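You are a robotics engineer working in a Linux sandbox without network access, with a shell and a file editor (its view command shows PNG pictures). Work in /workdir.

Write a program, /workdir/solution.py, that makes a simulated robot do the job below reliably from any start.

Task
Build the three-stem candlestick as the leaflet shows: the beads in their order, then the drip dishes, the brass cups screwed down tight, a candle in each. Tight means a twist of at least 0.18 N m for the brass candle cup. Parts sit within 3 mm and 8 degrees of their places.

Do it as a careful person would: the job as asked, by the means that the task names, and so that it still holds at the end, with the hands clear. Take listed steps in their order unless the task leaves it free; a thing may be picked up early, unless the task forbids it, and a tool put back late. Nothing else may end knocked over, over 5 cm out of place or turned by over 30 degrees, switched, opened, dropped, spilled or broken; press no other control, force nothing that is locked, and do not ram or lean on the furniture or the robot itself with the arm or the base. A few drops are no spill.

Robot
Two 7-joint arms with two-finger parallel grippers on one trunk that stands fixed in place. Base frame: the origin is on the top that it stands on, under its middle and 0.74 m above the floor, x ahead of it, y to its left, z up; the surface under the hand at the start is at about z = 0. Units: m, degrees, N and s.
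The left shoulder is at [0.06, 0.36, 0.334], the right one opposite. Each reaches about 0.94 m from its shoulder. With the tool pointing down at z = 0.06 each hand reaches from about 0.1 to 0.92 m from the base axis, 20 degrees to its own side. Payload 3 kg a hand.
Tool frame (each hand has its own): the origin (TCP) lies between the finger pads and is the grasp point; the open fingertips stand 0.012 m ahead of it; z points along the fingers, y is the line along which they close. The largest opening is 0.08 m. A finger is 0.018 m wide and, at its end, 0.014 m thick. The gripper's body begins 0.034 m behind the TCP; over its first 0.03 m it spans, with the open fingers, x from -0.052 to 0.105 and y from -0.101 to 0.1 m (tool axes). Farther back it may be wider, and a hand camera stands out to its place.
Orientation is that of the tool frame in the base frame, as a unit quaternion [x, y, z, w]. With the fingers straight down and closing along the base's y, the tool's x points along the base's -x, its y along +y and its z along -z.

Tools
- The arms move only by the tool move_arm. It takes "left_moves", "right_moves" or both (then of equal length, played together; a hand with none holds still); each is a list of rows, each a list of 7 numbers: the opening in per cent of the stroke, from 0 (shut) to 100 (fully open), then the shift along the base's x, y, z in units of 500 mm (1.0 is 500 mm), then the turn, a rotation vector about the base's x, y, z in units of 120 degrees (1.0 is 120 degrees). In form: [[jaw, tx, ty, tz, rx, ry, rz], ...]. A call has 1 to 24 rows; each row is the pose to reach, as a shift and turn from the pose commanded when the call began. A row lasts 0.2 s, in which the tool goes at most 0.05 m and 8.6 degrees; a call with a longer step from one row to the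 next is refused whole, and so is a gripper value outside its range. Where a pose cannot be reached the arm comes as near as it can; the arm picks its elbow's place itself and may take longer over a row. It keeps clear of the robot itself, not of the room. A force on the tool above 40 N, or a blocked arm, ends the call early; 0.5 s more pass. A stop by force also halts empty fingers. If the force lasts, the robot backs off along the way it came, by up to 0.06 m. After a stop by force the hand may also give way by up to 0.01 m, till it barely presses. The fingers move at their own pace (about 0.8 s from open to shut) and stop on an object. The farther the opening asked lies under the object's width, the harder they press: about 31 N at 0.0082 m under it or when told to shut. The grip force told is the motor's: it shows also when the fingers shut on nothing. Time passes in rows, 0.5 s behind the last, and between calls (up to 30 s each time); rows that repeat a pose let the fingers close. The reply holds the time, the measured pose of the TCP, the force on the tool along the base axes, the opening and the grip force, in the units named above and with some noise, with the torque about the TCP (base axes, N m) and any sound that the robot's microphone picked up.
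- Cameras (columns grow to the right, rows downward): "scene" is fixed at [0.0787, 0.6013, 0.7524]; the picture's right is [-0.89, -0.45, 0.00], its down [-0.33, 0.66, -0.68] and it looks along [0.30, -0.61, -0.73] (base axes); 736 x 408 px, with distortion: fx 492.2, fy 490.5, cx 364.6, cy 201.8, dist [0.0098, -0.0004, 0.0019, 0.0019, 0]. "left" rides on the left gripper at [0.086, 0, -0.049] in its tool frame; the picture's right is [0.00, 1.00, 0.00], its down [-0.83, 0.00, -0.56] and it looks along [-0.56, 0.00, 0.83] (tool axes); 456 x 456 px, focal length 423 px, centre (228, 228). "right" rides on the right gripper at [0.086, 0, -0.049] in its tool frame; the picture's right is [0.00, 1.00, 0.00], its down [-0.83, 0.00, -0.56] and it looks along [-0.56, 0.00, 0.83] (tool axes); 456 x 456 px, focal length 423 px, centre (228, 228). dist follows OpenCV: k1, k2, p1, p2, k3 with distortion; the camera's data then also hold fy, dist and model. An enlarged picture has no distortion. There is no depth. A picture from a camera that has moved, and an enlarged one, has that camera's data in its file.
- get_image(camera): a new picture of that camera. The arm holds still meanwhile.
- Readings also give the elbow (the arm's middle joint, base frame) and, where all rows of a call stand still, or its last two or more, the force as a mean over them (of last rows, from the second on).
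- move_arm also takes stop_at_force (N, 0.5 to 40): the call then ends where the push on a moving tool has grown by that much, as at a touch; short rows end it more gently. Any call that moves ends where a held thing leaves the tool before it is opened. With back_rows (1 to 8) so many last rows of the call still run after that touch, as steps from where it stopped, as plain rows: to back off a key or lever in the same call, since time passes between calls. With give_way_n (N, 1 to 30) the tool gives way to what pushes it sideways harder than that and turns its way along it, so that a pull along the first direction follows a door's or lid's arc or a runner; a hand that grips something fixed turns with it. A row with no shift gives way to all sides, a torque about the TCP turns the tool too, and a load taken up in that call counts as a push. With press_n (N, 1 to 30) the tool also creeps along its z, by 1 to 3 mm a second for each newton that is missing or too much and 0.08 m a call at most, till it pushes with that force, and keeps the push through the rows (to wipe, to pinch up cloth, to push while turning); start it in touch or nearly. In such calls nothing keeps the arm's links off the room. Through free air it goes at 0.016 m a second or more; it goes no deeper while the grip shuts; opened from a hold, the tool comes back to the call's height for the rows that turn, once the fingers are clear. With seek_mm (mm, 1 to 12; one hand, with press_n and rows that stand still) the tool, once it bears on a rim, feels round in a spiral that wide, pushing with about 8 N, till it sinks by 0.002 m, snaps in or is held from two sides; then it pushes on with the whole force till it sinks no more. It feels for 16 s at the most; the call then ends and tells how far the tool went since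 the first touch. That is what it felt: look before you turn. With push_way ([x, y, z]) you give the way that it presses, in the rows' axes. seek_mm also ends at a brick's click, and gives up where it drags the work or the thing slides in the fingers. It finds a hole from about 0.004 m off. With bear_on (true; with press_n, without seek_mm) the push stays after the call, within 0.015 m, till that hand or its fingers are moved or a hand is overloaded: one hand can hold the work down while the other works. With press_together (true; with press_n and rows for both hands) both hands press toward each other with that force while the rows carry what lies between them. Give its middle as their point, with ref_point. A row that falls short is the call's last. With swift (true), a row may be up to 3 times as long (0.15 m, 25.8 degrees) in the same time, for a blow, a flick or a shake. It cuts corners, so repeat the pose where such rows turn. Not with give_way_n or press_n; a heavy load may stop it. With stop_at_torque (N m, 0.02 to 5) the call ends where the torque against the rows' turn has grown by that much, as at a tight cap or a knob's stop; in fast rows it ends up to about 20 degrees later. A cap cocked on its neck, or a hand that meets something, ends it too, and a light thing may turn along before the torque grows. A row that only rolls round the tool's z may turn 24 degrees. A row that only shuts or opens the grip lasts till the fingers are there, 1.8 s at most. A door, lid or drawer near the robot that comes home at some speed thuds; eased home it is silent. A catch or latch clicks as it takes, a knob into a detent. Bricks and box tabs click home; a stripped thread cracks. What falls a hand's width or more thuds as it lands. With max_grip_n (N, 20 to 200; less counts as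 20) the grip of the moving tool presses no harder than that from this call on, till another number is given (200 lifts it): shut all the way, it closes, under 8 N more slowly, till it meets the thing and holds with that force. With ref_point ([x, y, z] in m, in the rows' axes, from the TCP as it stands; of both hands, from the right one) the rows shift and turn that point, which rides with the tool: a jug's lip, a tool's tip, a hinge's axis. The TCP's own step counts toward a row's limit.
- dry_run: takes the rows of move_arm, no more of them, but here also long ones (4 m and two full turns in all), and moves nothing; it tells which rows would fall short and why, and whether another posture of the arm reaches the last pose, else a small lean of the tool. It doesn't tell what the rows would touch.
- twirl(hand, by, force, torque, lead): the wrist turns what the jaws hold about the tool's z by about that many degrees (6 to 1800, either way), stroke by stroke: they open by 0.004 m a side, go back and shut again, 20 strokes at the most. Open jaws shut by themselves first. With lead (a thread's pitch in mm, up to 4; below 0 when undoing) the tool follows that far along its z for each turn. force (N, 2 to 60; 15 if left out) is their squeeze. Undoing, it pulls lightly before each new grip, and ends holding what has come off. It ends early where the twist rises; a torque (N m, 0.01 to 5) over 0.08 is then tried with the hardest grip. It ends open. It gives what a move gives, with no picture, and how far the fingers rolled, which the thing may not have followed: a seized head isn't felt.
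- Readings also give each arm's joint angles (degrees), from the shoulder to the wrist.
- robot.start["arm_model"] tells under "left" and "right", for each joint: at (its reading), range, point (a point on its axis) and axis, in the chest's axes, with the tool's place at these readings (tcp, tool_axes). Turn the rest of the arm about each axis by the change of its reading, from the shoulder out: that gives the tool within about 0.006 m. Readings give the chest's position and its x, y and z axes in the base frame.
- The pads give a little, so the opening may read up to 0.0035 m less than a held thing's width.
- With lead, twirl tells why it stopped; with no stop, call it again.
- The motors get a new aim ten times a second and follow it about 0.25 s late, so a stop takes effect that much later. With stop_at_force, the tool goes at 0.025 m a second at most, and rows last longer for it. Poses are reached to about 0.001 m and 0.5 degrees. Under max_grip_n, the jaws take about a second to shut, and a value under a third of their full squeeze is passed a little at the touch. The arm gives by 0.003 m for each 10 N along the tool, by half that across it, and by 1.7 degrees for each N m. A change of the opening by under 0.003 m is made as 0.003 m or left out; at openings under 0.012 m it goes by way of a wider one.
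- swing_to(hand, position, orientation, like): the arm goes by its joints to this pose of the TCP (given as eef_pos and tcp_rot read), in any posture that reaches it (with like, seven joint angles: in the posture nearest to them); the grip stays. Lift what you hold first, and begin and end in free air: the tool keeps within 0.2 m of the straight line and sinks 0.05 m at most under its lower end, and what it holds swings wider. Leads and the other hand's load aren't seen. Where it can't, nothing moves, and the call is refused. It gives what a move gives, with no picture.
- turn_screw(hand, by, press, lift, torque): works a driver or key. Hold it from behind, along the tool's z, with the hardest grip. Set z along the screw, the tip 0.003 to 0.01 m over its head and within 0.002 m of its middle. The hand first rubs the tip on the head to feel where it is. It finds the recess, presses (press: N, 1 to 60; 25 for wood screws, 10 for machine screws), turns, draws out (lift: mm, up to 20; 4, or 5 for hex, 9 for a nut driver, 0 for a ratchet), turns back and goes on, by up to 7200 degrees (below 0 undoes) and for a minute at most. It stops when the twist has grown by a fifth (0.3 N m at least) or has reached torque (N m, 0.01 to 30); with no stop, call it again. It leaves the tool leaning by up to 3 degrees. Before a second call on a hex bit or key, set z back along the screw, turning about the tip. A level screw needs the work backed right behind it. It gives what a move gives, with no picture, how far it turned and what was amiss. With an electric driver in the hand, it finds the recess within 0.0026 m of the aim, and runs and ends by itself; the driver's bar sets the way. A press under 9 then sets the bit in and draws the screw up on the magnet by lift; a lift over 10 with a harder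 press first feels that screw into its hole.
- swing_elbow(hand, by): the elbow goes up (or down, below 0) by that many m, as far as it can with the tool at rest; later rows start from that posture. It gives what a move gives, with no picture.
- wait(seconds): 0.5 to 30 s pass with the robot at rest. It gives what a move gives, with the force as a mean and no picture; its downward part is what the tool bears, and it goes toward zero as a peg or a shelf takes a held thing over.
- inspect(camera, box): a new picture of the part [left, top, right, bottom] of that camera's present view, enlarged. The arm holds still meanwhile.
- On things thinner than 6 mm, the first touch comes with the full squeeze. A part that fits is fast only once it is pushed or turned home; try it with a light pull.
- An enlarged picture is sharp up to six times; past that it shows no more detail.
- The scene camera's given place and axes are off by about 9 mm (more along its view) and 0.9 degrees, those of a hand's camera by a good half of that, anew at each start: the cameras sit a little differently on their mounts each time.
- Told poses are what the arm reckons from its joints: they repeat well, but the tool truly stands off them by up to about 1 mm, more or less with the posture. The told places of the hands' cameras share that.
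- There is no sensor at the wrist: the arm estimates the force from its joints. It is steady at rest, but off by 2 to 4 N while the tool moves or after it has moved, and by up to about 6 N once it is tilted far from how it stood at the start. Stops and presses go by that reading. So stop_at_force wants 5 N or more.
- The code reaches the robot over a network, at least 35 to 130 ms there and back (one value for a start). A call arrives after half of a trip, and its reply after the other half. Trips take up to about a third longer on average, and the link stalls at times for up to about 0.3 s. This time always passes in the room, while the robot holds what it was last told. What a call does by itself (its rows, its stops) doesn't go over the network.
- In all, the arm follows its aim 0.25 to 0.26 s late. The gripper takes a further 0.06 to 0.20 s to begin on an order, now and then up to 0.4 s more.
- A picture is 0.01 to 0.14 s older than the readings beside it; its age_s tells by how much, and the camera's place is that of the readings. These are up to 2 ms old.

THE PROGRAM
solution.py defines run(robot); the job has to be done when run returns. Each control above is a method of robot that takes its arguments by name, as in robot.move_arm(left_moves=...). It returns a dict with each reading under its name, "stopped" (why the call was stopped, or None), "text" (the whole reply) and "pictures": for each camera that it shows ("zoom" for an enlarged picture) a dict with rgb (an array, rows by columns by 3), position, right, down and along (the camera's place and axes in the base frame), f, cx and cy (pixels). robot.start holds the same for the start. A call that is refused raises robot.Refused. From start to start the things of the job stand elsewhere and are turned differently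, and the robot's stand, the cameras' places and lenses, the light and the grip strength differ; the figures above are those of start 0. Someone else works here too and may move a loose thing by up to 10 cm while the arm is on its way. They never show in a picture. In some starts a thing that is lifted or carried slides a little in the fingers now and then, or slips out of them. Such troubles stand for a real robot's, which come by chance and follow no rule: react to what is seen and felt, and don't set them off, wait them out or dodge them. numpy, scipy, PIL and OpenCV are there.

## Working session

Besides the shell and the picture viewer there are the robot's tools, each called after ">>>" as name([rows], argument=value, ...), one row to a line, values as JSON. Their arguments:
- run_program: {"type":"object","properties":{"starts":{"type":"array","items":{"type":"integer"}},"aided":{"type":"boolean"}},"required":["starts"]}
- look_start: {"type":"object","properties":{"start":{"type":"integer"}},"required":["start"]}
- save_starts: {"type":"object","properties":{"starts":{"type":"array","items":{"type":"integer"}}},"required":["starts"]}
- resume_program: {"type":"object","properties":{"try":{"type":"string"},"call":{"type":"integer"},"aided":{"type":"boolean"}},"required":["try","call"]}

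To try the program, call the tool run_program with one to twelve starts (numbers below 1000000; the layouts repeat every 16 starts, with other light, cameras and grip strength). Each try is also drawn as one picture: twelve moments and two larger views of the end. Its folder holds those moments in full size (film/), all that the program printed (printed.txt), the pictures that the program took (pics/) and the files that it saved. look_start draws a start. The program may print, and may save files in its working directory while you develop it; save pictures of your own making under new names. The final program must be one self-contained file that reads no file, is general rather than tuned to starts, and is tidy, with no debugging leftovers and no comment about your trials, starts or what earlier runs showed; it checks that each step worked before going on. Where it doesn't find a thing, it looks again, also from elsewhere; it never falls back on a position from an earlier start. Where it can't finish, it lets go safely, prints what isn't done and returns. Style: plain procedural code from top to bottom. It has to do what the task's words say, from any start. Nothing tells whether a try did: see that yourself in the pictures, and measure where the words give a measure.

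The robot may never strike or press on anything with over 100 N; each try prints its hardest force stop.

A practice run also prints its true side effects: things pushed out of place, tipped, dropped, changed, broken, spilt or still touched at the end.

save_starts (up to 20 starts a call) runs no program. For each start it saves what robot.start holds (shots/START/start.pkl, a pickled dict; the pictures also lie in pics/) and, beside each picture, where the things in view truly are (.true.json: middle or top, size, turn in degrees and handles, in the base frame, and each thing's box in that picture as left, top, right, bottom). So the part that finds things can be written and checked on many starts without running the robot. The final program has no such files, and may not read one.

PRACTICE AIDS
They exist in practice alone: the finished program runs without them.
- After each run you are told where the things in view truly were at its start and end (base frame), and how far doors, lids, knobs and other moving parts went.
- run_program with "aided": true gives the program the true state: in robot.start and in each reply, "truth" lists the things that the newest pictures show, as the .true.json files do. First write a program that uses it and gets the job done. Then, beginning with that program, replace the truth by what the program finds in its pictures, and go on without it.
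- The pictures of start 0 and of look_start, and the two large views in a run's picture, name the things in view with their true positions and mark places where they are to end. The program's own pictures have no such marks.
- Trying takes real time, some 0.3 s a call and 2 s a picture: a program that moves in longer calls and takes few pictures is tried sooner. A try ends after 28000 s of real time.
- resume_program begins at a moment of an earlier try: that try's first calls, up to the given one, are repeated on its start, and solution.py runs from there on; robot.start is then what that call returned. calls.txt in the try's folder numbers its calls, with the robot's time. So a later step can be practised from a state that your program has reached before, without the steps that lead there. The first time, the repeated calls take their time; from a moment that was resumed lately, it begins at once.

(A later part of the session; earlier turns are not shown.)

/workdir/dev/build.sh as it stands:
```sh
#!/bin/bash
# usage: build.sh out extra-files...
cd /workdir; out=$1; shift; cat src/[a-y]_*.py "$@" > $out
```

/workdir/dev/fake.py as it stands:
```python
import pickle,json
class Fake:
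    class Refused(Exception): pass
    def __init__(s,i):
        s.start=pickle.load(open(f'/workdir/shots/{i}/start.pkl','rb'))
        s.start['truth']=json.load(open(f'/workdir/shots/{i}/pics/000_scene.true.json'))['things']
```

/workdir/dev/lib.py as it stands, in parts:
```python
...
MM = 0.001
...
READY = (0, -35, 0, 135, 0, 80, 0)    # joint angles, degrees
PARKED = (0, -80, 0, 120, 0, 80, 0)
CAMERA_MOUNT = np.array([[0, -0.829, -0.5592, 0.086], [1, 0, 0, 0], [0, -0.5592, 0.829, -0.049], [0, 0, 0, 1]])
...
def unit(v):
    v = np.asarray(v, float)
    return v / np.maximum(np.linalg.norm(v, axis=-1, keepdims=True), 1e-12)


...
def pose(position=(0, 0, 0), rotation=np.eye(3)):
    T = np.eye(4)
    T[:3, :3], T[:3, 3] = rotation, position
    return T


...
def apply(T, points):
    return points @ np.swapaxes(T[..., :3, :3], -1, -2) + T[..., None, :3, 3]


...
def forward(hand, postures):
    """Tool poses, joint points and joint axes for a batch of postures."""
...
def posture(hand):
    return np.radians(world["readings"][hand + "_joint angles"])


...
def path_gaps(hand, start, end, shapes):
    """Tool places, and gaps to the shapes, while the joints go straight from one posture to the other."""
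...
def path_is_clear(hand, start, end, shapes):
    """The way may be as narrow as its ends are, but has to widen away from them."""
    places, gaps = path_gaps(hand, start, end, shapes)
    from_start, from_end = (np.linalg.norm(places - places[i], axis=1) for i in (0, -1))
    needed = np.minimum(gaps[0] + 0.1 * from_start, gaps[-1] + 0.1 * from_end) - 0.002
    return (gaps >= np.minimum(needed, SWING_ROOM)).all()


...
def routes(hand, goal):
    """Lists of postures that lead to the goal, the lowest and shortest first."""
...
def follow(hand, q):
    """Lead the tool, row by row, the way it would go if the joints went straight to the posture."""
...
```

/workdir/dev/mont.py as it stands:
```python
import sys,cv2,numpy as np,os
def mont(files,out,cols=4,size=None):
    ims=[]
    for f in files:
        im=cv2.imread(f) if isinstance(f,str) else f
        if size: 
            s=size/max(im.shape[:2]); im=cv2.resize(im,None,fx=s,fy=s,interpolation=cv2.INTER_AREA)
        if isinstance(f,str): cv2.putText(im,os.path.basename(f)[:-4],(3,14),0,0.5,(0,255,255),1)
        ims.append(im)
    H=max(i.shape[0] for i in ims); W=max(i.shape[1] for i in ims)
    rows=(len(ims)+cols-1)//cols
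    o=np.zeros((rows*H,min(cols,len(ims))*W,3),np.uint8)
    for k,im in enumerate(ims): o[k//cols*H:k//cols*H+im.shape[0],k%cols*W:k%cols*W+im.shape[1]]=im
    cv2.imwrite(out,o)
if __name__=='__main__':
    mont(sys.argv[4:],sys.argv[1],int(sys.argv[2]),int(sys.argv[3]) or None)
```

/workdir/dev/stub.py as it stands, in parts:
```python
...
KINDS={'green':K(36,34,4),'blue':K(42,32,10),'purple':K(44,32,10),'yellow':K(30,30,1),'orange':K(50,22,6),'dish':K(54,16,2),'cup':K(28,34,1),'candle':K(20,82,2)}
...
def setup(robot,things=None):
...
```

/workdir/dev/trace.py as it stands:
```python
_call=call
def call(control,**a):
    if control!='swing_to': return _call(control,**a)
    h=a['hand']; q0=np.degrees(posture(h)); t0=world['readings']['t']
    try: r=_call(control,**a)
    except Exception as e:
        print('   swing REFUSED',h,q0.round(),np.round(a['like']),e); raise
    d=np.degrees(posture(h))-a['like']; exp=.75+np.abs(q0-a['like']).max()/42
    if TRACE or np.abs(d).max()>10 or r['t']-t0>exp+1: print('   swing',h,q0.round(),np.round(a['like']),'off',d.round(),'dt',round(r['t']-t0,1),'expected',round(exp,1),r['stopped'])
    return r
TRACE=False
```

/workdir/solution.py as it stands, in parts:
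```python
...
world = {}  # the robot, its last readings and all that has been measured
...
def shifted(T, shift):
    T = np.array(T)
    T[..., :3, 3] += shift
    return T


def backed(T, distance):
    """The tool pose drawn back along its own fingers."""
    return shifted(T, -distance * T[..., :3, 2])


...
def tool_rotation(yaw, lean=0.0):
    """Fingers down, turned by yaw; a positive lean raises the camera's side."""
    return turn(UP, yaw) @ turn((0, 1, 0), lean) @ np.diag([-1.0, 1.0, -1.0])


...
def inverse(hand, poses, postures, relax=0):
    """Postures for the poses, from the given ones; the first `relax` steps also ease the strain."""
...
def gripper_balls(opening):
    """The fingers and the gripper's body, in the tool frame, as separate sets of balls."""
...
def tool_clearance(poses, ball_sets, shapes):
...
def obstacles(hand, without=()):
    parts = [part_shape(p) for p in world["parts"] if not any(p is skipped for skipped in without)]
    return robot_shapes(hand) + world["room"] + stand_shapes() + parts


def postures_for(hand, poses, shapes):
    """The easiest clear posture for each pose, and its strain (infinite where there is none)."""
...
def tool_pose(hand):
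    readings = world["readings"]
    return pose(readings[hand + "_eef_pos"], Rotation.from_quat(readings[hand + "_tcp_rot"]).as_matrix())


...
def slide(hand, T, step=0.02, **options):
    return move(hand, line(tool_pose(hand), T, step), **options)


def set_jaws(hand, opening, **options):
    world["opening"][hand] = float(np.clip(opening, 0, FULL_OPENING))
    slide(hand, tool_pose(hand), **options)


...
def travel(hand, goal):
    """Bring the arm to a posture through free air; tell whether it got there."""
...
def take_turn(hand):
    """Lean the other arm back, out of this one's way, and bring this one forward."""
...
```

View /workdir/view/a.png

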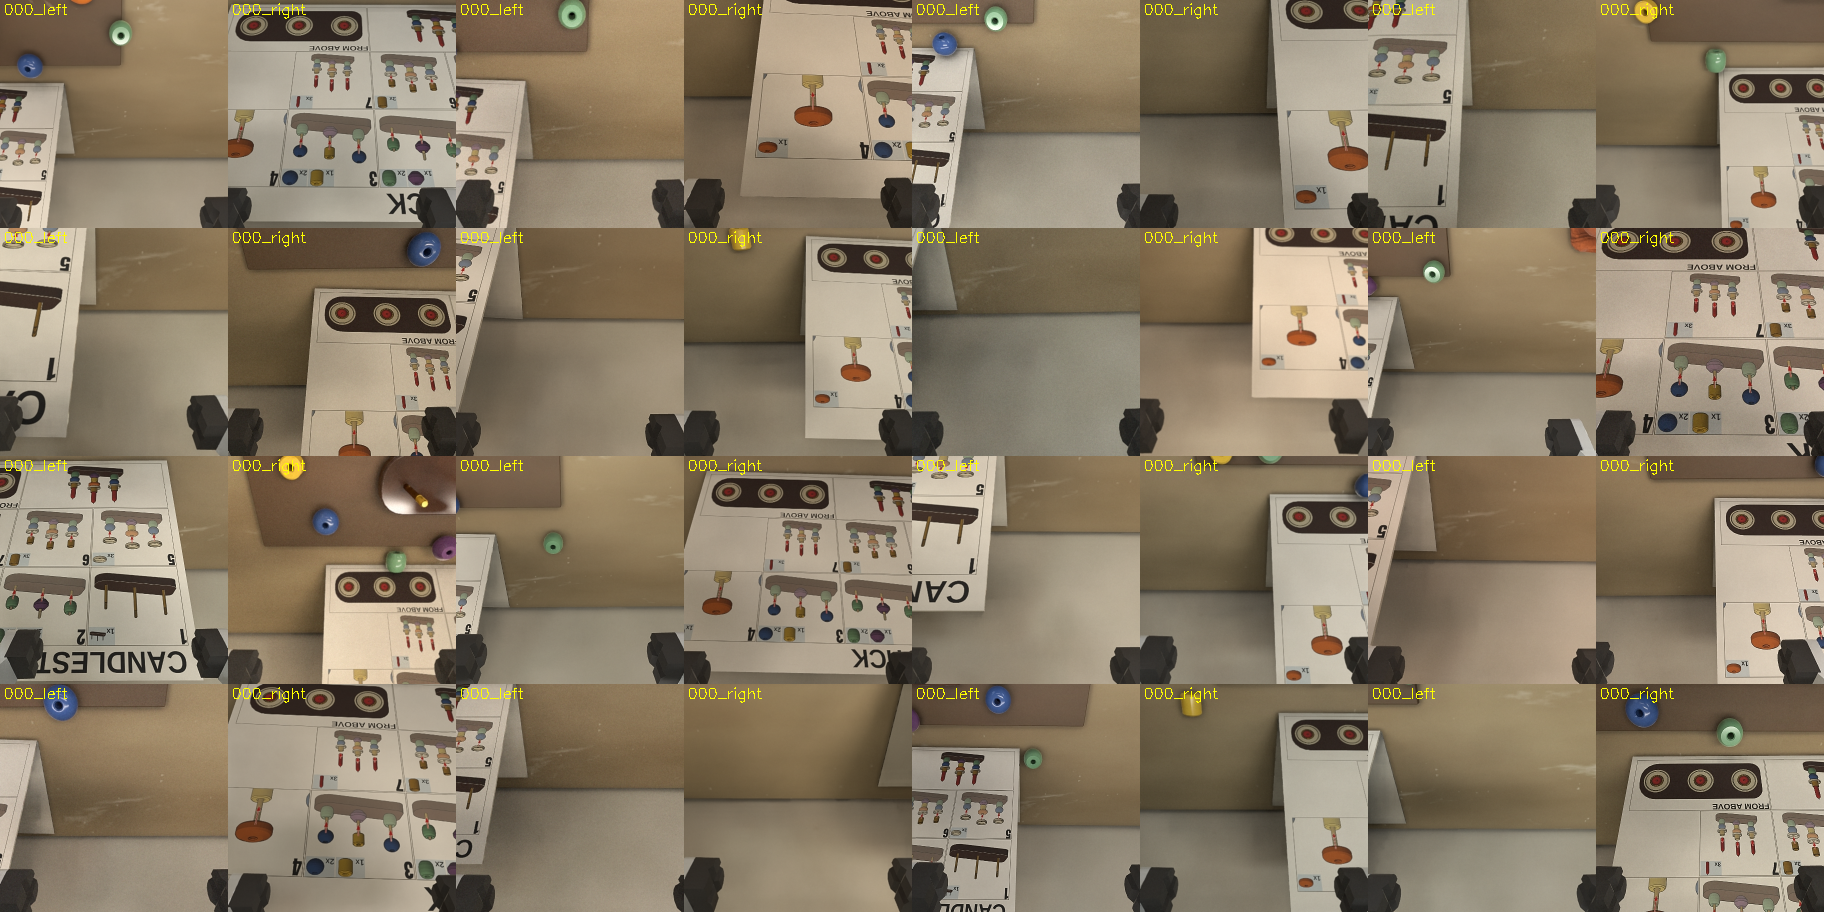

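```bash
cd /workdir && cat > dev/stem1.py <<'E'
import pickle,cv2,numpy as np,sys
exec(open('dev/lib.py').read())
D=pickle.load(open(sys.argv[1],'rb')); d=D['data']; cal=pickle.load(open(sys.argv[1]+'.cal','rb'))
dec=lambda e: cv2.imdecode(e['pic']['rgb'],1)
def campose(p): return pose(p['position'],Rotation.from_matrix(np.column_stack([p['right'],p['down'],p['along']])).as_matrix())
def delta(x): return pose(x[:3]*MM,Rotation.from_rotvec(x[3:6],degrees=True).as_matrix())
from mont import mont
out=[]
for y in (-.09,0,.09):
    rays=[]
    for e in d:
        if e['tag']=='zoom' and e['name']=='stem' and abs(e['centre'][1]-D['base'][1]-y)<.01:
            p=e['pic'];T=campose(p)@delta(cal[e['hand']]); im=dec(e).astype(np.float32)
            best=(-1,)
            g=cv2.GaussianBlur(im,(0,0),1.2); gx=cv2.Sobel(g,-1,1,0);gy=cv2.Sobel(g,-1,0,1)
            c=e['centre']+(0,0,.008)
            def pr(P):
                L=apply(np.linalg.inv(T),P); return L[...,:2]/L[...,2:]*p['f']+(p['cx']-.5,p['cy']-.5)
            a=np.linspace(0,2*np.pi,40,endpoint=False); ring=np.column_stack([np.cos(a),np.sin(a),0*a])
            for r in (2.6,2.8,3,3.2):
                uv=pr(c+ring*r*MM); t=np.roll(uv,-1,0)-np.roll(uv,1,0); n=unit(t[:,::-1]*(1,-1))
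                S=np.zeros((161,161))
                for (u,v),m in zip(uv,n):
                    G=np.sqrt(np.linalg.norm(gx*m[0]+gy*m[1],axis=2))
                    S+=cv2.getRectSubPix(G.astype(np.float32),(161,161),(float(u),float(v)))
                if S.max()>best[0]: i,j=np.unravel_index(S.argmax(),S.shape); best=(S.max(),r,pr(c[None])[0]+(j-80,i-80),uv+(j-80,i-80))
            uv=best[2]; v=unit(T[:3,:3]@np.r_[(uv-(p['cx']-.5,p['cy']-.5))/p['f'],1]); rays.append((T[:3,3],v,e['hand'],best[1]))
            o=dec(e)[...,::-1].copy()
            for q in best[3]: o[int(round(q[1])),int(round(q[0]))]=(255,0,0)
            out.append(o)
    A=sum(np.eye(3)-np.outer(r[1],r[1]) for r in rays); b=sum((np.eye(3)-np.outer(r[1],r[1]))@r[0] for r in rays)
    X=np.linalg.solve(A,b); print(y,(X*1000).round(1),[(r[2],r[3],round(1000*np.linalg.norm(np.cross(X-r[0],r[1])),2)) for r in rays])
mont(out,'view/a.png',4,456)
E
PYTHONPATH=dev python3 dev/stem1.py runs/012_start2/data.pkl
```

```text
Traceback (most recent call last):
  File "/workdir/dev/stem1.py", line 1, in <module>
    import pickle,cv2,numpy as np,sys
ModuleNotFoundError: No module named 'cv2'
```

View /workdir/view/a.png

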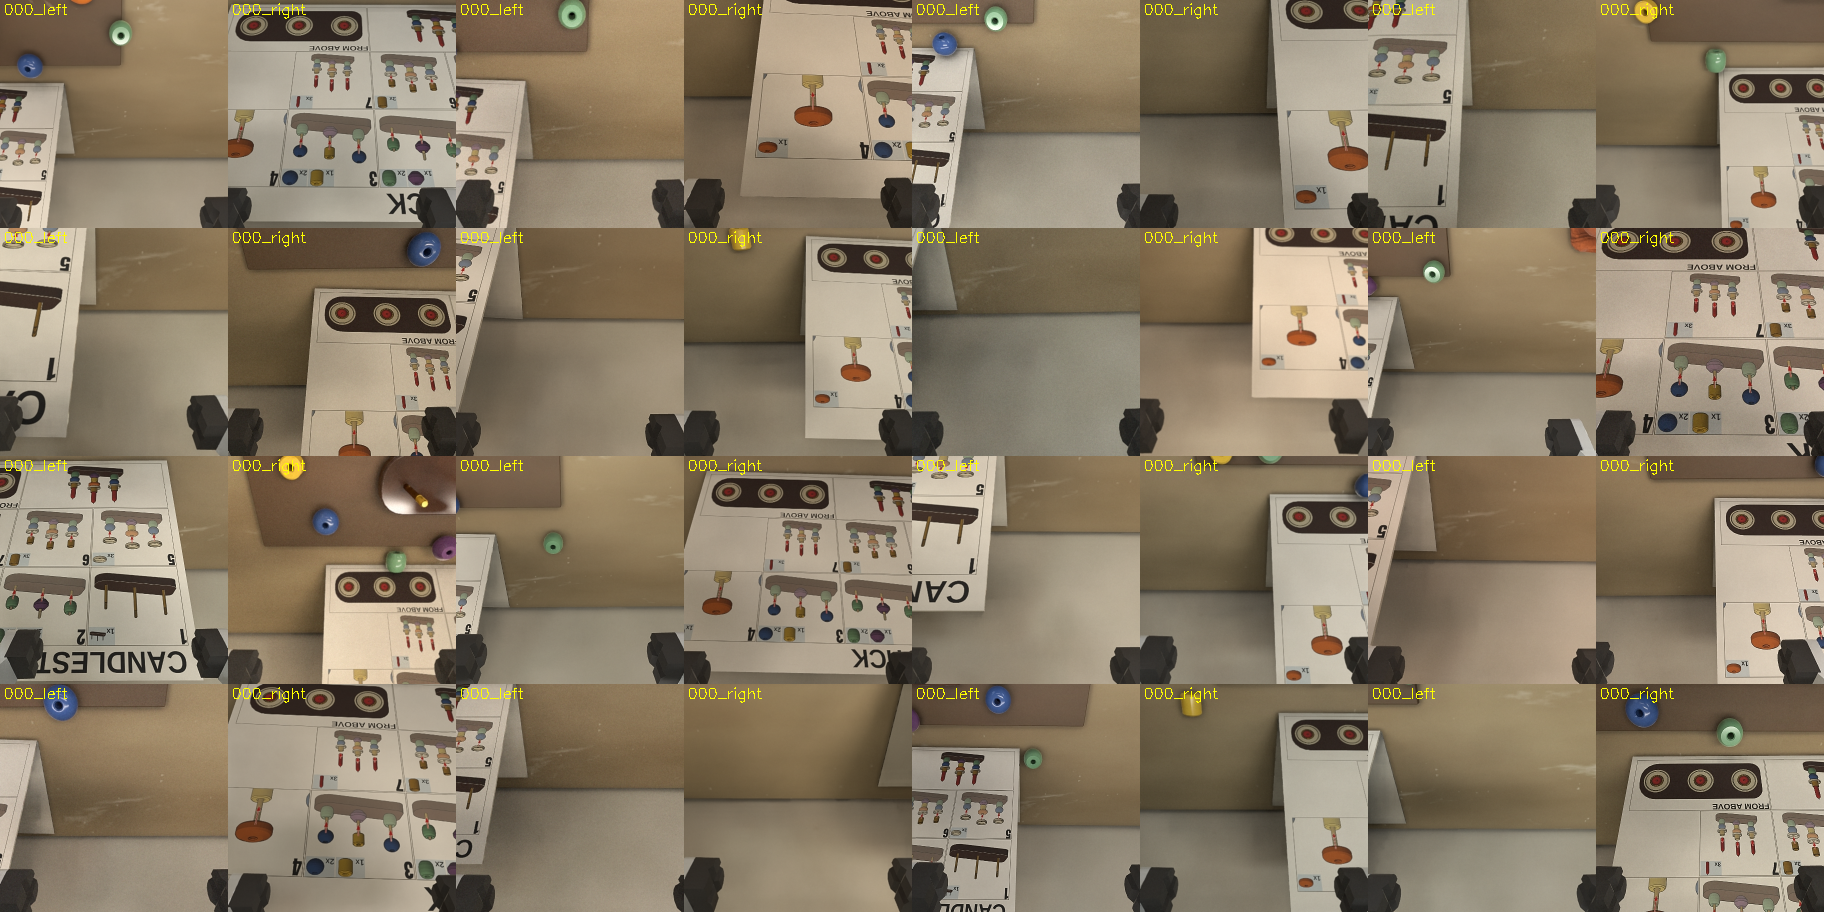

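```bash
cd /workdir && python3 dev/stem1.py runs/012_start2/data.pkl
```

```text
-0.09 [384.4 -88.8 121.9] [('left', 3, np.float64(0.55)), ('left', 3, np.float64(0.31)), ('right', 3, np.float64(0.2)), ('right', 3, np.float64(0.48))]
0 [384.3   1.3 140. ] [('left', 3, np.float64(0.22)), ('right', 3, np.float64(0.22))]
0.09 [384.2  91.4 122.4] [('left', 3, np.float64(0.52)), ('left', 3, np.float64(0.36)), ('right', 3, np.float64(0.14)), ('right', 3, np.float64(0.77))]
```

```bash
cd /workdir
python3 - <<'E'
import json
for i in range(16):
    T=json.load(open(f'shots/{i}/pics/000_scene.true.json'))['things']
    print(i,' '.join(f"{o['name'].split()[0][:3] if 'cup' not in o['name'] else 'CUP'}({o['centre'][0]*1000:.0f},{o['centre'][1]*1000:.0f}{',T%d'%o['tilt'] if o.get('tilt') else ''})" for o in T))
E
```

```text
0 gre(434,318) blu(467,70) dri(275,49) pur(361,172) yel(367,-290) ora(368,260) dri(196,159,T19) gre(472,-106) blu(489,162) dri(246,-119) red(280,-175) red(280,-225) red(280,-275) CUP(293,155,T90) CUP(278,204,T90) CUP(189,288,T90)
1 gre(438,246) blu(483,-94) dri(222,67) pur(392,132) yel(352,-355) ora(375,220) dri(270,-50) gre(376,-243) blu(485,54) dri(217,-157) red(280,-225) red(280,-275) red(280,-325) CUP(171,130,T90) CUP(281,195,T90) CUP(230,202,T90)
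2 gre(485,258) blu(483,-131) dri(217,94) pur(385,178) yel(415,-313) ora(374,310) dri(236,0) gre(518,-24,T90) blu(527,164,T115) dri(172,-174) red(280,-175) red(280,-225) red(280,-275) CUP(313,147,T90) CUP(314,356) CUP(227,288,T90)
3 gre(442,235) blu(484,2) dri(288,78) pur(427,120) yel(445,-365) ora(375,220) dri(270,-50) gre(526,-258,T90) blu(493,156) dri(197,-245,T22) red(280,-225) red(280,-275) red(280,-325) CUP(186,129,T90) CUP(371,310,T90) CUP(319,229,T90)
4 gre(490,263) blu(411,-227) dri(225,-19) pur(466,1) yel(348,-338) ora(375,220) dri(226,-102) gre(462,72) blu(467,-125) dri(193,-251,T14) red(280,-225) red(280,-275) red(280,-325) CUP(228,62,T90) CUP(221,150,T90) CUP(188,255,T90)
5 gre(450,220) blu(414,-227) dri(207,137,T33) pur(348,138) yel(534,-366,T90) ora(375,220) dri(188,-218) gre(481,-134) blu(487,130) dri(268,-35) red(280,-225) red(280,-275) red(280,-325) CUP(176,66) CUP(188,340,T90) CUP(232,222,T90)
6 gre(479,252) blu(399,-221) dri(206,13,T32) pur(375,140) yel(416,-316) ora(402,216) dri(246,-102) gre(476,-147) blu(476,139) dri(181,-216) red(280,-225) red(280,-275) red(280,-325) CUP(232,114,T90) CUP(319,182,T90) CUP(234,246,T90)
7 gre(431,295) blu(391,-202) dri(167,31) pur(460,158,T51) yel(330,-288) ora(316,225) dri(136,150) gre(438,15) blu(440,84) dri(153,-111,T27) red(230,-175) red(230,-225) red(230,-275) CUP(242,-8,T90) CUP(95,201,T90) CUP(243,279,T90)
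8 gre(452,87) blu(442,-355) dri(193,-306,T14) pur(490,-151) yel(361,-398) ora(375,120) dri(242,-149) gre(522,-230,T74) blu(480,-43) dri(270,-240) red(280,-325) red(280,-375) red(280,-425) CUP(224,10,T90) CUP(231,95,T90) CUP(335,219,T90)
9 gre(560,254,T180) blu(359,-261) dri(217,-179) pur(375,140) yel(487,-295) ora(375,220) dri(175,125) gre(475,-79) blu(482,84) dri(279,-73) red(280,-225) red(280,-275) red(280,-325) CUP(270,62,T90) CUP(326,295,T90) CUP(311,228,T90)
10 gre(477,234) blu(521,-111,T82) dri(247,91) pur(481,17) yel(475,-329) ora(380,265) dri(228,-35) gre(472,-264) blu(487,144) dri(259,-164) red(280,-225) red(280,-275) red(280,-325) CUP(313,-96,T90) CUP(237,166,T90) CUP(145,251,T90)
11 gre(447,251) blu(469,-101) dri(209,40,T37) pur(486,75) yel(320,-368) ora(354,221) dri(232,-95) gre(417,-268) blu(397,149) dri(184,-260) red(280,-225) red(280,-275) red(280,-325) CUP(291,130,T90) CUP(259,184,T90) CUP(162,275,T90)
12 gre(442,259) blu(480,-108) dri(262,-144) pur(375,140) yel(347,-321) ora(354,207) dri(223,-47) gre(466,30) blu(487,135) dri(197,-254,T22) red(280,-225) red(280,-275) red(280,-325) CUP(244,79,T90) CUP(188,162,T90) CUP(321,266,T90)
13 gre(400,270) blu(296,-183) dri(220,90) pur(325,190) yel(475,-278,T90) ora(325,270) dri(158,6,T34) gre(417,-45) blu(421,92) dri(131,-147) red(230,-175) red(230,-225) red(230,-275) CUP(87,114,T90) CUP(44,248,T90) CUP(271,267,T90)
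14 gre(556,228,T180) blu(362,-173) dri(245,75) pur(481,6) yel(523,-357,T90) ora(351,259) dri(289,-38) gre(474,-147) blu(449,168) dri(204,-120,T29) red(280,-175) red(280,-225) red(280,-275) CUP(300,153,T90) CUP(229,200,T90) CUP(239,313,T90)
15 gre(449,369) blu(463,-83) dri(234,202) pur(354,239) yel(363,-250) ora(375,320) dri(243,59) gre(491,34) blu(441,217) dri(188,-129) red(280,-125) red(280,-175) red(280,-225) CUP(269,-21,T90) CUP(250,277,T90) CUP(258,360,T90)
```

```bash
cd /workdir && cat > dev/exp.py <<'E'
import pickle
def say(tag,r):
    h=world['hand']; print(f"{tag}: t={r['t']:.1f} pos={np.round(np.array(r[h+'_eef_pos'])*1000,1)} F={r[h+'_wrist_force']} M={r[h+'_wrist_torque']} w={r[h+'_grip_width']} gf={r[h+'_grip_force']} stopped={r['stopped']}")
    if VERB: print('    ',[l for l in r['text'].split('\n') if not l.startswith(('left_','right_','chest','t:'))])
VERB=True
def scene_zoom(c,half=.09):
    p=world['robot'].start['pictures']['scene'] if 'scene' in world['robot'].start.get('pictures',{}) else call('get_image',camera='scene')['pictures']['scene']
    d=np.array(c)-p['position']; z=d@p['along']; u=p['cx']+p['f']*(d@p['right'])/z; v=p['cy']+p['f']*(d@p['down'])/z; s=half*p['f']/z
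    call('inspect',camera='scene',box=[int(u-s),int(v-s),int(u+s),int(v+s)])
def best_pose(hands,P,yaws,without=(),opening=.06,lean=0):
    best=(np.inf,)
    for h in hands:
        T=np.array([pose(P,tool_rotation(y,lean)) for y in yaws]); sh=obstacles(h,without)
        q,c=postures_for(h,T,sh); g=tool_clearance(T,gripper_balls(opening),sh); c=np.where(g>0.001,c-10*g,np.inf)
        i=c.argmin()
        if c[i]<best[0]: best=(c[i],h,T[i],q[i])
    return best[1:]
def hover(h,T,q,d):
    qh=inverse(h,backed(T,d)[None],[q])[0][0]; assert travel(h,qh),'no route'
def pick(h,part,dz,w,force=25):
    world['hand']=h
    _,T,q=best_pose([h],part['centre']+(0,0,dz),range(-180,180,15),[part],w+.016)
    set_jaws(h,w+.016); hover(h,T,q,.06); call('get_image',camera=h)
    slide(h,T,.015); say('down',world['readings'])
    set_jaws(h,0,max_grip_n=force); say('grip',world['readings']); call('get_image',camera=h)
    world['held']=dict(hand=h,part=part,grip=np.linalg.inv(T)@pose(part['centre']))
    slide(h,backed(T,.06)); say('lift',world['readings']); call('get_image',camera=h)
def over(h,part,P,dz,yaws):
    stems=stand_shapes
    _,T,q=best_pose([h],np.array(P)+(0,0,dz),yaws,[part]+[p for p in world['parts'] if p.get('on')],.03)
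    qh=q; assert travel(h,qh); slide(h,T); say('over',world['readings']); call('get_image',camera=h); return T
def let_go(h,part,w,P):
    set_jaws(h,w+.012); world['held']=None; say('open',world['readings']); part['centre']=np.array(P); part['on']=True
    slide(h,backed(tool_pose(h),.07)); call('get_image',camera=h); scene_zoom(world['base']+(0,0,.1),.13)
def find(kind,xy): return min((p for p in world['parts'] if p['kind']==kind),key=lambda p:np.hypot(*(p['centre'][:2]-xy)))
def run(robot):
    setup(robot); b=world['base']; tip=b+(0,.09,.122); h='right'; take_turn(h); z=.032
    for kind,xy,dz in (('green',(.485,.258),.005),('blue',(.483,-.131),.003),('dish',(.236,0),.006)):
        part=find(kind,xy); H=KINDS[kind]['height']; w=2*KINDS[kind]['radius']
        pick(h,part,dz,w)
        T=over(h,part,tip,H/2+dz+.012,(45,60,30,135,-45))
        z+=H; zt=max(z-H/2+dz+.001,tip[2]-.029)
        slide(h,pose(np.r_[tip[:2],zt],T[:3,:3]),.005,stop_at_force=8); say('thread',world['readings']); call('get_image',camera=h)
        let_go(h,part,w,np.r_[tip[:2],z-H/2])
    part=find('cup',(.314,.356)); pick(h,part,.010,.028)
    T=over(h,part,tip,.027+.012,(45,60,30,135,-45))
    slide(h,shifted(T,(0,0,-.03)),.003,stop_at_force=6); say('touch',world['readings']); call('get_image',camera=h); scene_zoom(tip,.06)
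    r=call('wait',seconds=1); say('wait',r)
    for i in range(3):
        r=call('twirl',hand=h,by=720,force=15,torque=.25,lead=1.25); say('twirl',r); print(r[h+'_joint angles']); call('get_image',camera=h); scene_zoom(tip,.06)
E
dev/build.sh solution.py dev/stub.py dev/trace.py dev/exp.py
```

```text
(no output)
```

>>> run_program(starts=[2], aided=true)

```text
start 2: the program crashed; ended at 11 s after 5 calls; force stops 1, the hardest at 40 N; side effects: none; picture: runs/013_start2/film.png
truly, at the start (base frame, m): green barrel bead middle [0.485, 0.258, 0.029], turned 21.0 degrees; blue round bead middle [0.483, -0.131, 0.028], turned -158.0 degrees; drip dish middle [0.217, 0.094, 0.02], turned 36.0 degrees; purple spindle bead middle [0.385, 0.178, 0.028], turned -118.0 degrees; yellow drum bead middle [0.415, -0.313, 0.027], turned -163.0 degrees; orange disc bead middle [0.374, 0.31, 0.023], turned -173.0 degrees; drip dish middle [0.236, 0.0, 0.02], turned -113.0 degrees; green barrel bead middle [0.518, -0.024, 0.018], turned 90.0 degrees; blue round bead middle [0.527, 0.164, 0.02], turned -55.0 degrees; drip dish middle [0.172, -0.174, 0.008], turned 127.0 degrees; red candle middle [0.28, -0.175, 0.053], turned -90.0 degrees; red candle middle [0.28, -0.225, 0.053], turned -90.0 degrees; red candle middle [0.28, -0.275, 0.053], turned -90.0 degrees; brass candle cup middle [0.313, 0.147, 0.026], turned 32.0 degrees; brass candle cup middle [0.314, 0.356, 0.017], turned 92.0 degrees; brass candle cup middle [0.227, 0.288, 0.026], turned -6.0 degrees
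truly, at the end (base frame, m): green barrel bead middle [0.485, 0.258, 0.029], turned 21.0 degrees; blue round bead middle [0.483, -0.131, 0.028], turned -158.0 degrees; drip dish middle [0.217, 0.094, 0.02], turned 36.0 degrees; purple spindle bead middle [0.385, 0.178, 0.028], turned -118.0 degrees; yellow drum bead middle [0.415, -0.313, 0.027], turned -163.0 degrees; orange disc bead middle [0.374, 0.31, 0.023], turned -173.0 degrees; drip dish middle [0.236, 0.0, 0.02], turned -113.0 degrees; green barrel bead middle [0.518, -0.024, 0.018], turned 90.0 degrees; blue round bead middle [0.527, 0.164, 0.02], turned -55.0 degrees; drip dish middle [0.172, -0.174, 0.008], turned 127.0 degrees; red candle middle [0.28, -0.175, 0.053], turned -90.0 degrees; red candle middle [0.28, -0.225, 0.053], turned -90.0 degrees; red candle middle [0.28, -0.275, 0.053], turned -90.0 degrees; brass candle cup middle [0.313, 0.147, 0.026], turned 32.0 degrees; brass candle cup middle [0.314, 0.356, 0.017], turned 92.0 degrees; brass candle cup middle [0.227, 0.288, 0.026], turned -6.0 degrees
Traceback (most recent call last):
  File "solution.py", line 503, in run
    pick(h,part,dz,w)
    ~~~~^^^^^^^^^^^^^
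  File "solution.py", line 486, in pick
    set_jaws(h,w+.016); hover(h,T,q,.06); call('get_image',camera=h)
                        ~~~~~^^^^^^^^^^^
  File "solution.py", line 482, in hover
    qh=inverse(h,backed(T,d)[None],[q])[0][0]; assert travel(h,qh),'no route'
                                                      ~~~~~~^^^^^^
  File "solution.py", line 420, in travel
    raise Setback(f"the {hand} arm was stopped on its way: {stopped}")
<run_path>.Setback: the right arm was stopped on its way: stopped in row 10 (right hand): the force on the tool passed its limit at 40 N (the readings are from after the stop); the commanded pose is now the measured one
```

```bash
cd /workdir && cat runs/013_start2/calls.txt | cut -c1-400; cat runs/013_start2/printed.txt | head; python3 - <<'E'
import pickle
s=pickle.load(open('shots/2/start.pkl','rb'))
print({k:v for k,v in s.items() if k.startswith(('left','right'))})
E
```

```text
1 1.3 s swing_to
2 4.5 s move_arm
3 6.0 s move_arm
4 8.1 s swing_to
5 10.6 s move_arm
Traceback (most recent call last):
  File "solution.py", line 503, in run
    pick(h,part,dz,w)
    ~~~~^^^^^^^^^^^^^
  File "solution.py", line 486, in pick
    set_jaws(h,w+.016); hover(h,T,q,.06); call('get_image',camera=h)
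{'left_eef_pos': [0.5001, 0.3066, 0.3525], 'left_tcp_rot': [-0.001, 1.0, 0.0, 0.0], 'left_wrist_force': [0.0, 0.0, 0.0], 'left_wrist_torque': [0.0, 0.0, 0.0], 'left_grip_width': 0.08, 'left_grip_force': 0.0, 'left_joint angles': [4.4, -18.9, 2.3, 135.8, 0.8, 63.1, 6.3], 'left_elbow': [0.035, 0.359, 0.66], 'right_eef_pos': [0.6054, -0.2281, 0.2884], 'right_tcp_rot': [-0.001, 1.0, 0.0, 0.0], 'right_wrist_force': [0.0, 0.0, 0.0], 'right_wrist_torque': [0.0, 0.0, 0.0], 'right_grip_width': 0.08, 'right_grip_force': 0.1, 'right_joint angles': [9.2, 4.8, 4.4, 119.3, -0.4, 55.9, 13.8], 'right_elbow': [0.1661, -0.336, 0.6419]}
```

View /workdir/runs/013_start2/film.png

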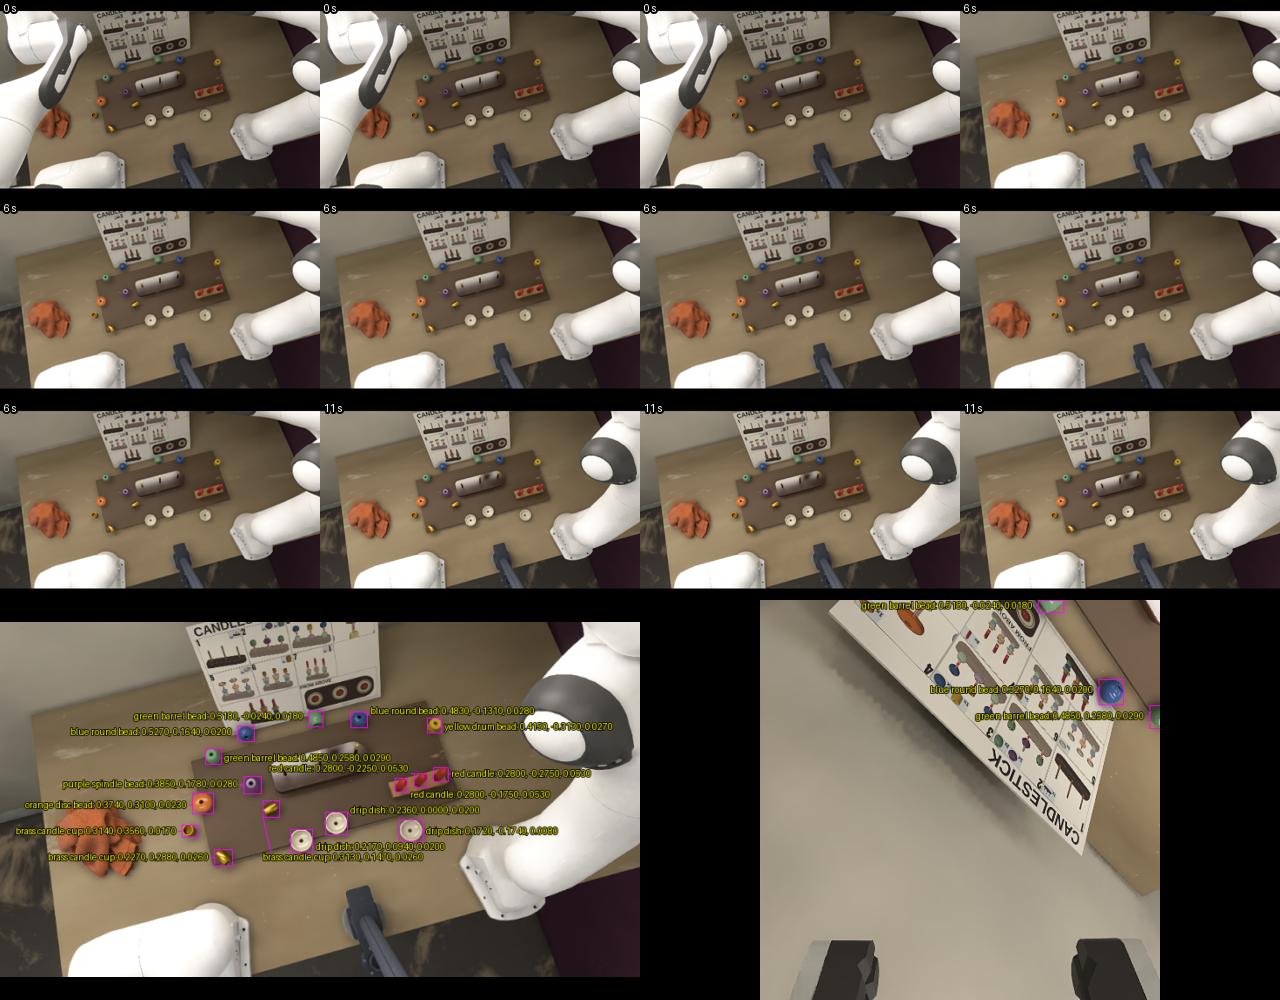

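```bash
cd /workdir && ls runs/013_start2 runs/013_start2/film; dev/build.sh dev/lib.py dev/stub.py dev/exp.py; cat > dev/t2.py <<'E'
exec(open('dev/lib.py').read())
from fake import Fake
np.set_printoptions(precision=3,suppress=True,linewidth=200)
r=Fake(2); setup(r)
world['readings']['left_joint angles']=list(PARKED)
h='right'; part=find('green',(.485,.258))
_,T,q=best_pose([h],part['centre']+(0,0,.005),range(-180,180,15),[part],.052)
print(T,np.degrees(q))
qh=inverse(h,backed(T,.06)[None],[q])[0][0]
shapes=obstacles(h)
for route in routes(h,qh):
    if all(path_is_clear(h,a,b,shapes) for a,b in zip([posture(h)]+route,route)):
        for a,b in zip([posture(h)]+route,route):
            print(np.degrees(b).round()); p,g=path_gaps(h,a,b,shapes); print(np.column_stack([p,g])[::3])
        break
E
python3 dev/t2.py
```

```text
runs/013_start2:
calls.txt
film
film.png
pics
printed.txt
solution.py

runs/013_start2/film:
00_0s.png
01_0s.png
02_0s.png
03_6s.png
04_6s.png
05_6s.png
06_6s.png
07_6s.png
08_6s.png
09_11s.png
10_11s.png
11_11s.png
[[ 1.     0.     0.     0.485]
 [ 0.    -1.     0.     0.258]
 [ 0.     0.    -1.     0.034]
 [ 0.     0.     0.     1.   ]] [  53.751   59.483    2.478   70.38    -2.772   50.203 -123.212]
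[ 9.  1.  5. 92. -0. 88. 14.]
[[ 0.605 -0.229  0.288  0.03 ]
 [ 0.612 -0.227  0.319  0.03 ]
 [ 0.617 -0.226  0.35   0.03 ]
 [ 0.62  -0.226  0.381  0.03 ]
 [ 0.62  -0.226  0.413  0.03 ]
 [ 0.617 -0.226  0.445  0.03 ]
 [ 0.612 -0.227  0.477  0.03 ]
 [ 0.605 -0.229  0.508  0.03 ]]
[ 33.  34.   5.  21.  -3. 122. -54.]
[[ 0.605 -0.229  0.508  0.03 ]
 [ 0.609 -0.218  0.517  0.03 ]
 [ 0.613 -0.208  0.525  0.03 ]
 [ 0.616 -0.197  0.533  0.03 ]
 [ 0.618 -0.187  0.541  0.03 ]
 [ 0.62  -0.176  0.549  0.03 ]
 [ 0.621 -0.166  0.556  0.03 ]
 [ 0.622 -0.156  0.563  0.03 ]
 [ 0.622 -0.146  0.57   0.03 ]
 [ 0.622 -0.136  0.576  0.03 ]
 [ 0.622 -0.126  0.582  0.03 ]
 [ 0.62  -0.116  0.588  0.03 ]
 [ 0.619 -0.106  0.594  0.03 ]
 [ 0.617 -0.097  0.599  0.03 ]
 [ 0.614 -0.088  0.604  0.03 ]
 [ 0.611 -0.079  0.608  0.03 ]
 [ 0.608 -0.07   0.612  0.03 ]
 [ 0.604 -0.062  0.616  0.03 ]
 [ 0.599 -0.054  0.62   0.03 ]
 [ 0.595 -0.046  0.623  0.03 ]
 [ 0.589 -0.038  0.626  0.03 ]
 [ 0.584 -0.031  0.628  0.03 ]
 [ 0.578 -0.024  0.63   0.03 ]
 [ 0.572 -0.017  0.632  0.03 ]]
[  54.   45.    3.   41.   -2.   93. -124.]
[[ 0.567 -0.013  0.633  0.03 ]
 [ 0.568  0.006  0.62   0.03 ]
 [ 0.569  0.025  0.607  0.03 ]
 [ 0.568  0.043  0.593  0.03 ]
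 [ 0.567  0.062  0.579  0.03 ]
 [ 0.564  0.081  0.565  0.03 ]
 [ 0.561  0.099  0.55   0.03 ]
 [ 0.557  0.117  0.535  0.03 ]
 [ 0.552  0.135  0.52   0.03 ]
 [ 0.546  0.153  0.504  0.03 ]
 [ 0.539  0.17   0.488  0.03 ]
 [ 0.531  0.186  0.472  0.03 ]
 [ 0.523  0.203  0.456  0.03 ]
 [ 0.513  0.219  0.439  0.03 ]
 [ 0.503  0.234  0.422  0.03 ]
 [ 0.493  0.249  0.405  0.03 ]]
[  54.   53.    3.   73.   -3.   54. -123.]
[[0.485 0.258 0.394 0.03 ]
 [0.49  0.266 0.36  0.03 ]
 [0.494 0.271 0.325 0.03 ]
 [0.497 0.275 0.29  0.03 ]
 [0.498 0.277 0.254 0.03 ]
 [0.498 0.276 0.219 0.03 ]
 [0.496 0.274 0.184 0.03 ]
 [0.493 0.27  0.15  0.03 ]
 [0.489 0.263 0.116 0.03 ]]
```

```bash
cd /workdir && cat > dev/look.py <<'E'
def run(robot):
    setup(robot); take_turn('right'); h='right'
    for q in ((20,-50,0,135,0,40,0),(20,-70,0,140,0,0,0),(20,-70,0,130,0,-20,0),(-30,-70,0,130,0,-10,0),(50,-70,0,130,0,-10,0)):
        print(follow(h,np.radians(q)),tool_pose(h).round(2),np.degrees(posture(h)))
        call('get_image',camera=h)
    call('get_image',camera='left')
E
dev/build.sh solution.py dev/stub.py dev/trace.py dev/look.py; dev/build.sh dev/lib.py dev/stub.py;  python3 - <<'E'
import sys; sys.path.insert(0,'dev')
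exec(open('dev/lib.py').read())
from fake import Fake
np.set_printoptions(precision=3,suppress=True,linewidth=200)
r=Fake(2); setup(r)
print(np.degrees(world['arms']['right']['range']))
for q in (PARKED,READY,(20,-50,0,135,0,40,0),(20,-70,0,140,0,0,0),(20,-70,0,130,0,-20,0),(-30,-70,0,130,0,-10,0),(50,-70,0,130,0,-10,0)):
    T,p,a=forward('right',np.radians(q)); print(q,T[0,:3,3],T[0,:3,2],(T[0]@CAMERA_MOUNT)[:3,2])
E
```

```text
[[-164.  164.]
 [ -99.   99.]
 [-164.  164.]
 [   6.  174.]
 [-164.  164.]
 [ -33.  179.]
 [-209.  119.]]
(0, -80, 0, 120, 0, 80, 0) [ 0.17 -0.36  0.79] [ 0.866 -0.    -0.5  ] [0.998 0.    0.07 ]
(0, -35, 0, 135, 0, 80, 0) [ 0.427 -0.36   0.448] [ 0. -0. -1.] [ 0.559  0.    -0.829]
(20, -50, 0, 135, 0, 40, 0) [ 0.442 -0.221  0.669] [ 0.77   0.28  -0.573] [ 0.94   0.342 -0.017]
(20, -70, 0, 140, 0, 0, 0) [ 0.274 -0.282  0.882] [0.883 0.321 0.342] [0.552 0.201 0.809]
(20, -70, 0, 130, 0, -20, 0) [ 0.143 -0.33   0.998] [0.604 0.22  0.766] [0.098 0.036 0.995]
(-30, -70, 0, 130, 0, -10, 0) [ 0.168 -0.422  0.984] [ 0.663 -0.383  0.643] [ 0.239 -0.138  0.961]
(50, -70, 0, 130, 0, -10, 0) [ 0.14  -0.265  0.984] [0.492 0.587 0.643] [0.177 0.211 0.961]
```

```bash
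cd /workdir && cat > dev/look.py <<'E'
def run(robot):
    setup(robot); take_turn('right'); h='left'
    for q in ((0,-80,0,120,0,80,0),(-35,-80,0,120,0,80,0),(35,-80,0,120,0,80,0),(0,-80,0,120,0,80,0)):
        print(follow(h,np.radians(q)),tool_pose(h).round(2),np.degrees(posture(h)))
        call('get_image',camera=h)
    take_turn('left'); h='right'
    for q in ((0,-80,0,120,0,80,0),(35,-80,0,120,0,80,0),(-25,-80,0,120,0,80,0),(0,-80,0,120,0,55,0)):
        print(follow(h,np.radians(q)),tool_pose(h).round(2),np.degrees(posture(h)))
        call('get_image',camera=h)
E
dev/build.sh solution.py dev/stub.py dev/trace.py dev/look.py
```

```text
(no output)
```

>>> run_program(starts=[2], aided=true)

```text
start 2: the program ran to its end; ended at 30 s after 21 calls; force stops 0; side effects: none; picture: runs/014_start2/film.png
truly, at the start (base frame, m): green barrel bead middle [0.485, 0.258, 0.029], turned 21.0 degrees; blue round bead middle [0.483, -0.131, 0.028], turned -158.0 degrees; drip dish middle [0.217, 0.094, 0.02], turned 36.0 degrees; purple spindle bead middle [0.385, 0.178, 0.028], turned -118.0 degrees; yellow drum bead middle [0.415, -0.313, 0.027], turned -163.0 degrees; orange disc bead middle [0.374, 0.31, 0.023], turned -173.0 degrees; drip dish middle [0.236, 0.0, 0.02], turned -113.0 degrees; green barrel bead middle [0.518, -0.024, 0.018], turned 90.0 degrees; blue round bead middle [0.527, 0.164, 0.02], turned -55.0 degrees; drip dish middle [0.172, -0.174, 0.008], turned 127.0 degrees; red candle middle [0.28, -0.175, 0.053], turned -90.0 degrees; red candle middle [0.28, -0.225, 0.053], turned -90.0 degrees; red candle middle [0.28, -0.275, 0.053], turned -90.0 degrees; brass candle cup middle [0.313, 0.147, 0.026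], turned 32.0 degrees; brass candle cup middle [0.314, 0.356, 0.017], turned 92.0 degrees; brass candle cup middle [0.227, 0.288, 0.026], turned -6.0 degrees
truly, at the end (base frame, m): green barrel bead middle [0.485, 0.258, 0.029], turned 21.0 degrees; blue round bead middle [0.483, -0.131, 0.028], turned -158.0 degrees; drip dish middle [0.217, 0.094, 0.02], turned 36.0 degrees; purple spindle bead middle [0.385, 0.178, 0.028], turned -118.0 degrees; yellow drum bead middle [0.415, -0.313, 0.027], turned -163.0 degrees; orange disc bead middle [0.374, 0.31, 0.023], turned -173.0 degrees; drip dish middle [0.236, 0.0, 0.02], turned -113.0 degrees; green barrel bead middle [0.518, -0.024, 0.018], turned 90.0 degrees; blue round bead middle [0.527, 0.164, 0.02], turned -55.0 degrees; drip dish middle [0.172, -0.174, 0.008], turned 127.0 degrees; red candle middle [0.28, -0.175, 0.053], turned -90.0 degrees; red candle middle [0.28, -0.225, 0.053], turned -90.0 degrees; red candle middle [0.28, -0.275, 0.053], turned -90.0 degrees; brass candle cup middle [0.313, 0.147, 0.026], turned 32.0 degrees; brass candle cup middle [0.314, 0.356, 0.017], turned 92.0 degrees; brass candle cup middle [0.227, 0.288, 0.026], turned -6.0 degrees
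None [[-0.5  -0.    0.86  0.17]
 [ 0.    1.    0.    0.36]
 [-0.86  0.   -0.5   0.79]
 [ 0.    0.    0.    1.  ]] [  2.4 -79.8   0.4 119.7  -2.2  80.3   1.9]
None [[-0.41 -0.57  0.71  0.15]
 [-0.29  0.82  0.49  0.42]
 [-0.87 -0.   -0.5   0.79]
 [ 0.    0.    0.    1.  ]] [-16.8 -79.6   1.8 119.4 -14.8  82.1  13.2]
None [[-0.41  0.57  0.71  0.15]
 [ 0.29  0.82 -0.49  0.3 ]
 [-0.87  0.   -0.5   0.79]
 [ 0.    0.    0.    1.  ]] [ 21.7 -79.9  -1.3 119.9  10.8  80.9  -9.8]
None [[-0.5  -0.    0.87  0.17]
 [ 0.    1.    0.    0.36]
 [-0.87  0.   -0.5   0.79]
 [ 0.    0.    0.    1.  ]] [  2.2 -80.1   0.2 120.   -1.9  80.    1.6]
None [[-0.5  -0.    0.87  0.17]
 [ 0.    1.    0.   -0.36]
 [-0.87  0.   -0.5   0.79]
 [ 0.    0.    0.    1.  ]] [  4.2 -80.2   0.4 120.3  -3.5  79.7   3.1]
None [[-0.41 -0.57  0.71  0.15]
 [-0.29  0.82  0.5  -0.3 ]
 [-0.87 -0.   -0.5   0.79]
 [ 0.    0.    0.    1.  ]] [ 23.7 -79.7  -1.1 119.6   9.4  81.   -8.5]
None [[-0.46  0.43  0.78  0.16]
 [ 0.21  0.91 -0.37 -0.41]
 [-0.86  0.   -0.5   0.79]
 [ 0.    0.    0.    1.  ]] [-10.1 -79.6   1.7 119.5 -12.5  81.7  11.2]
None [[-0.08 -0.    1.    0.16]
 [ 0.    1.    0.   -0.36]
 [-1.    0.   -0.08  0.89]
 [ 0.    0.    0.    1.  ]] [  5.1 -80.    0.3 120.2  -6.1  54.8   4.4]
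```

```bash
cd /workdir && python3 dev/mont.py view/a.png 4 456 runs/014_start2/pics/*.png; ls runs/014_start2/pics
```

```text
000_left.json
000_left.png
000_right.json
000_right.png
000_scene.json
000_scene.png
005_left.json
005_left.png
007_left.json
007_left.png
010_left.json
010_left.png
012_left.json
012_left.png
018_right.json
018_right.png
021_right.json
021_right.png
023_right.json
023_right.png
025_right.json
025_right.png
```

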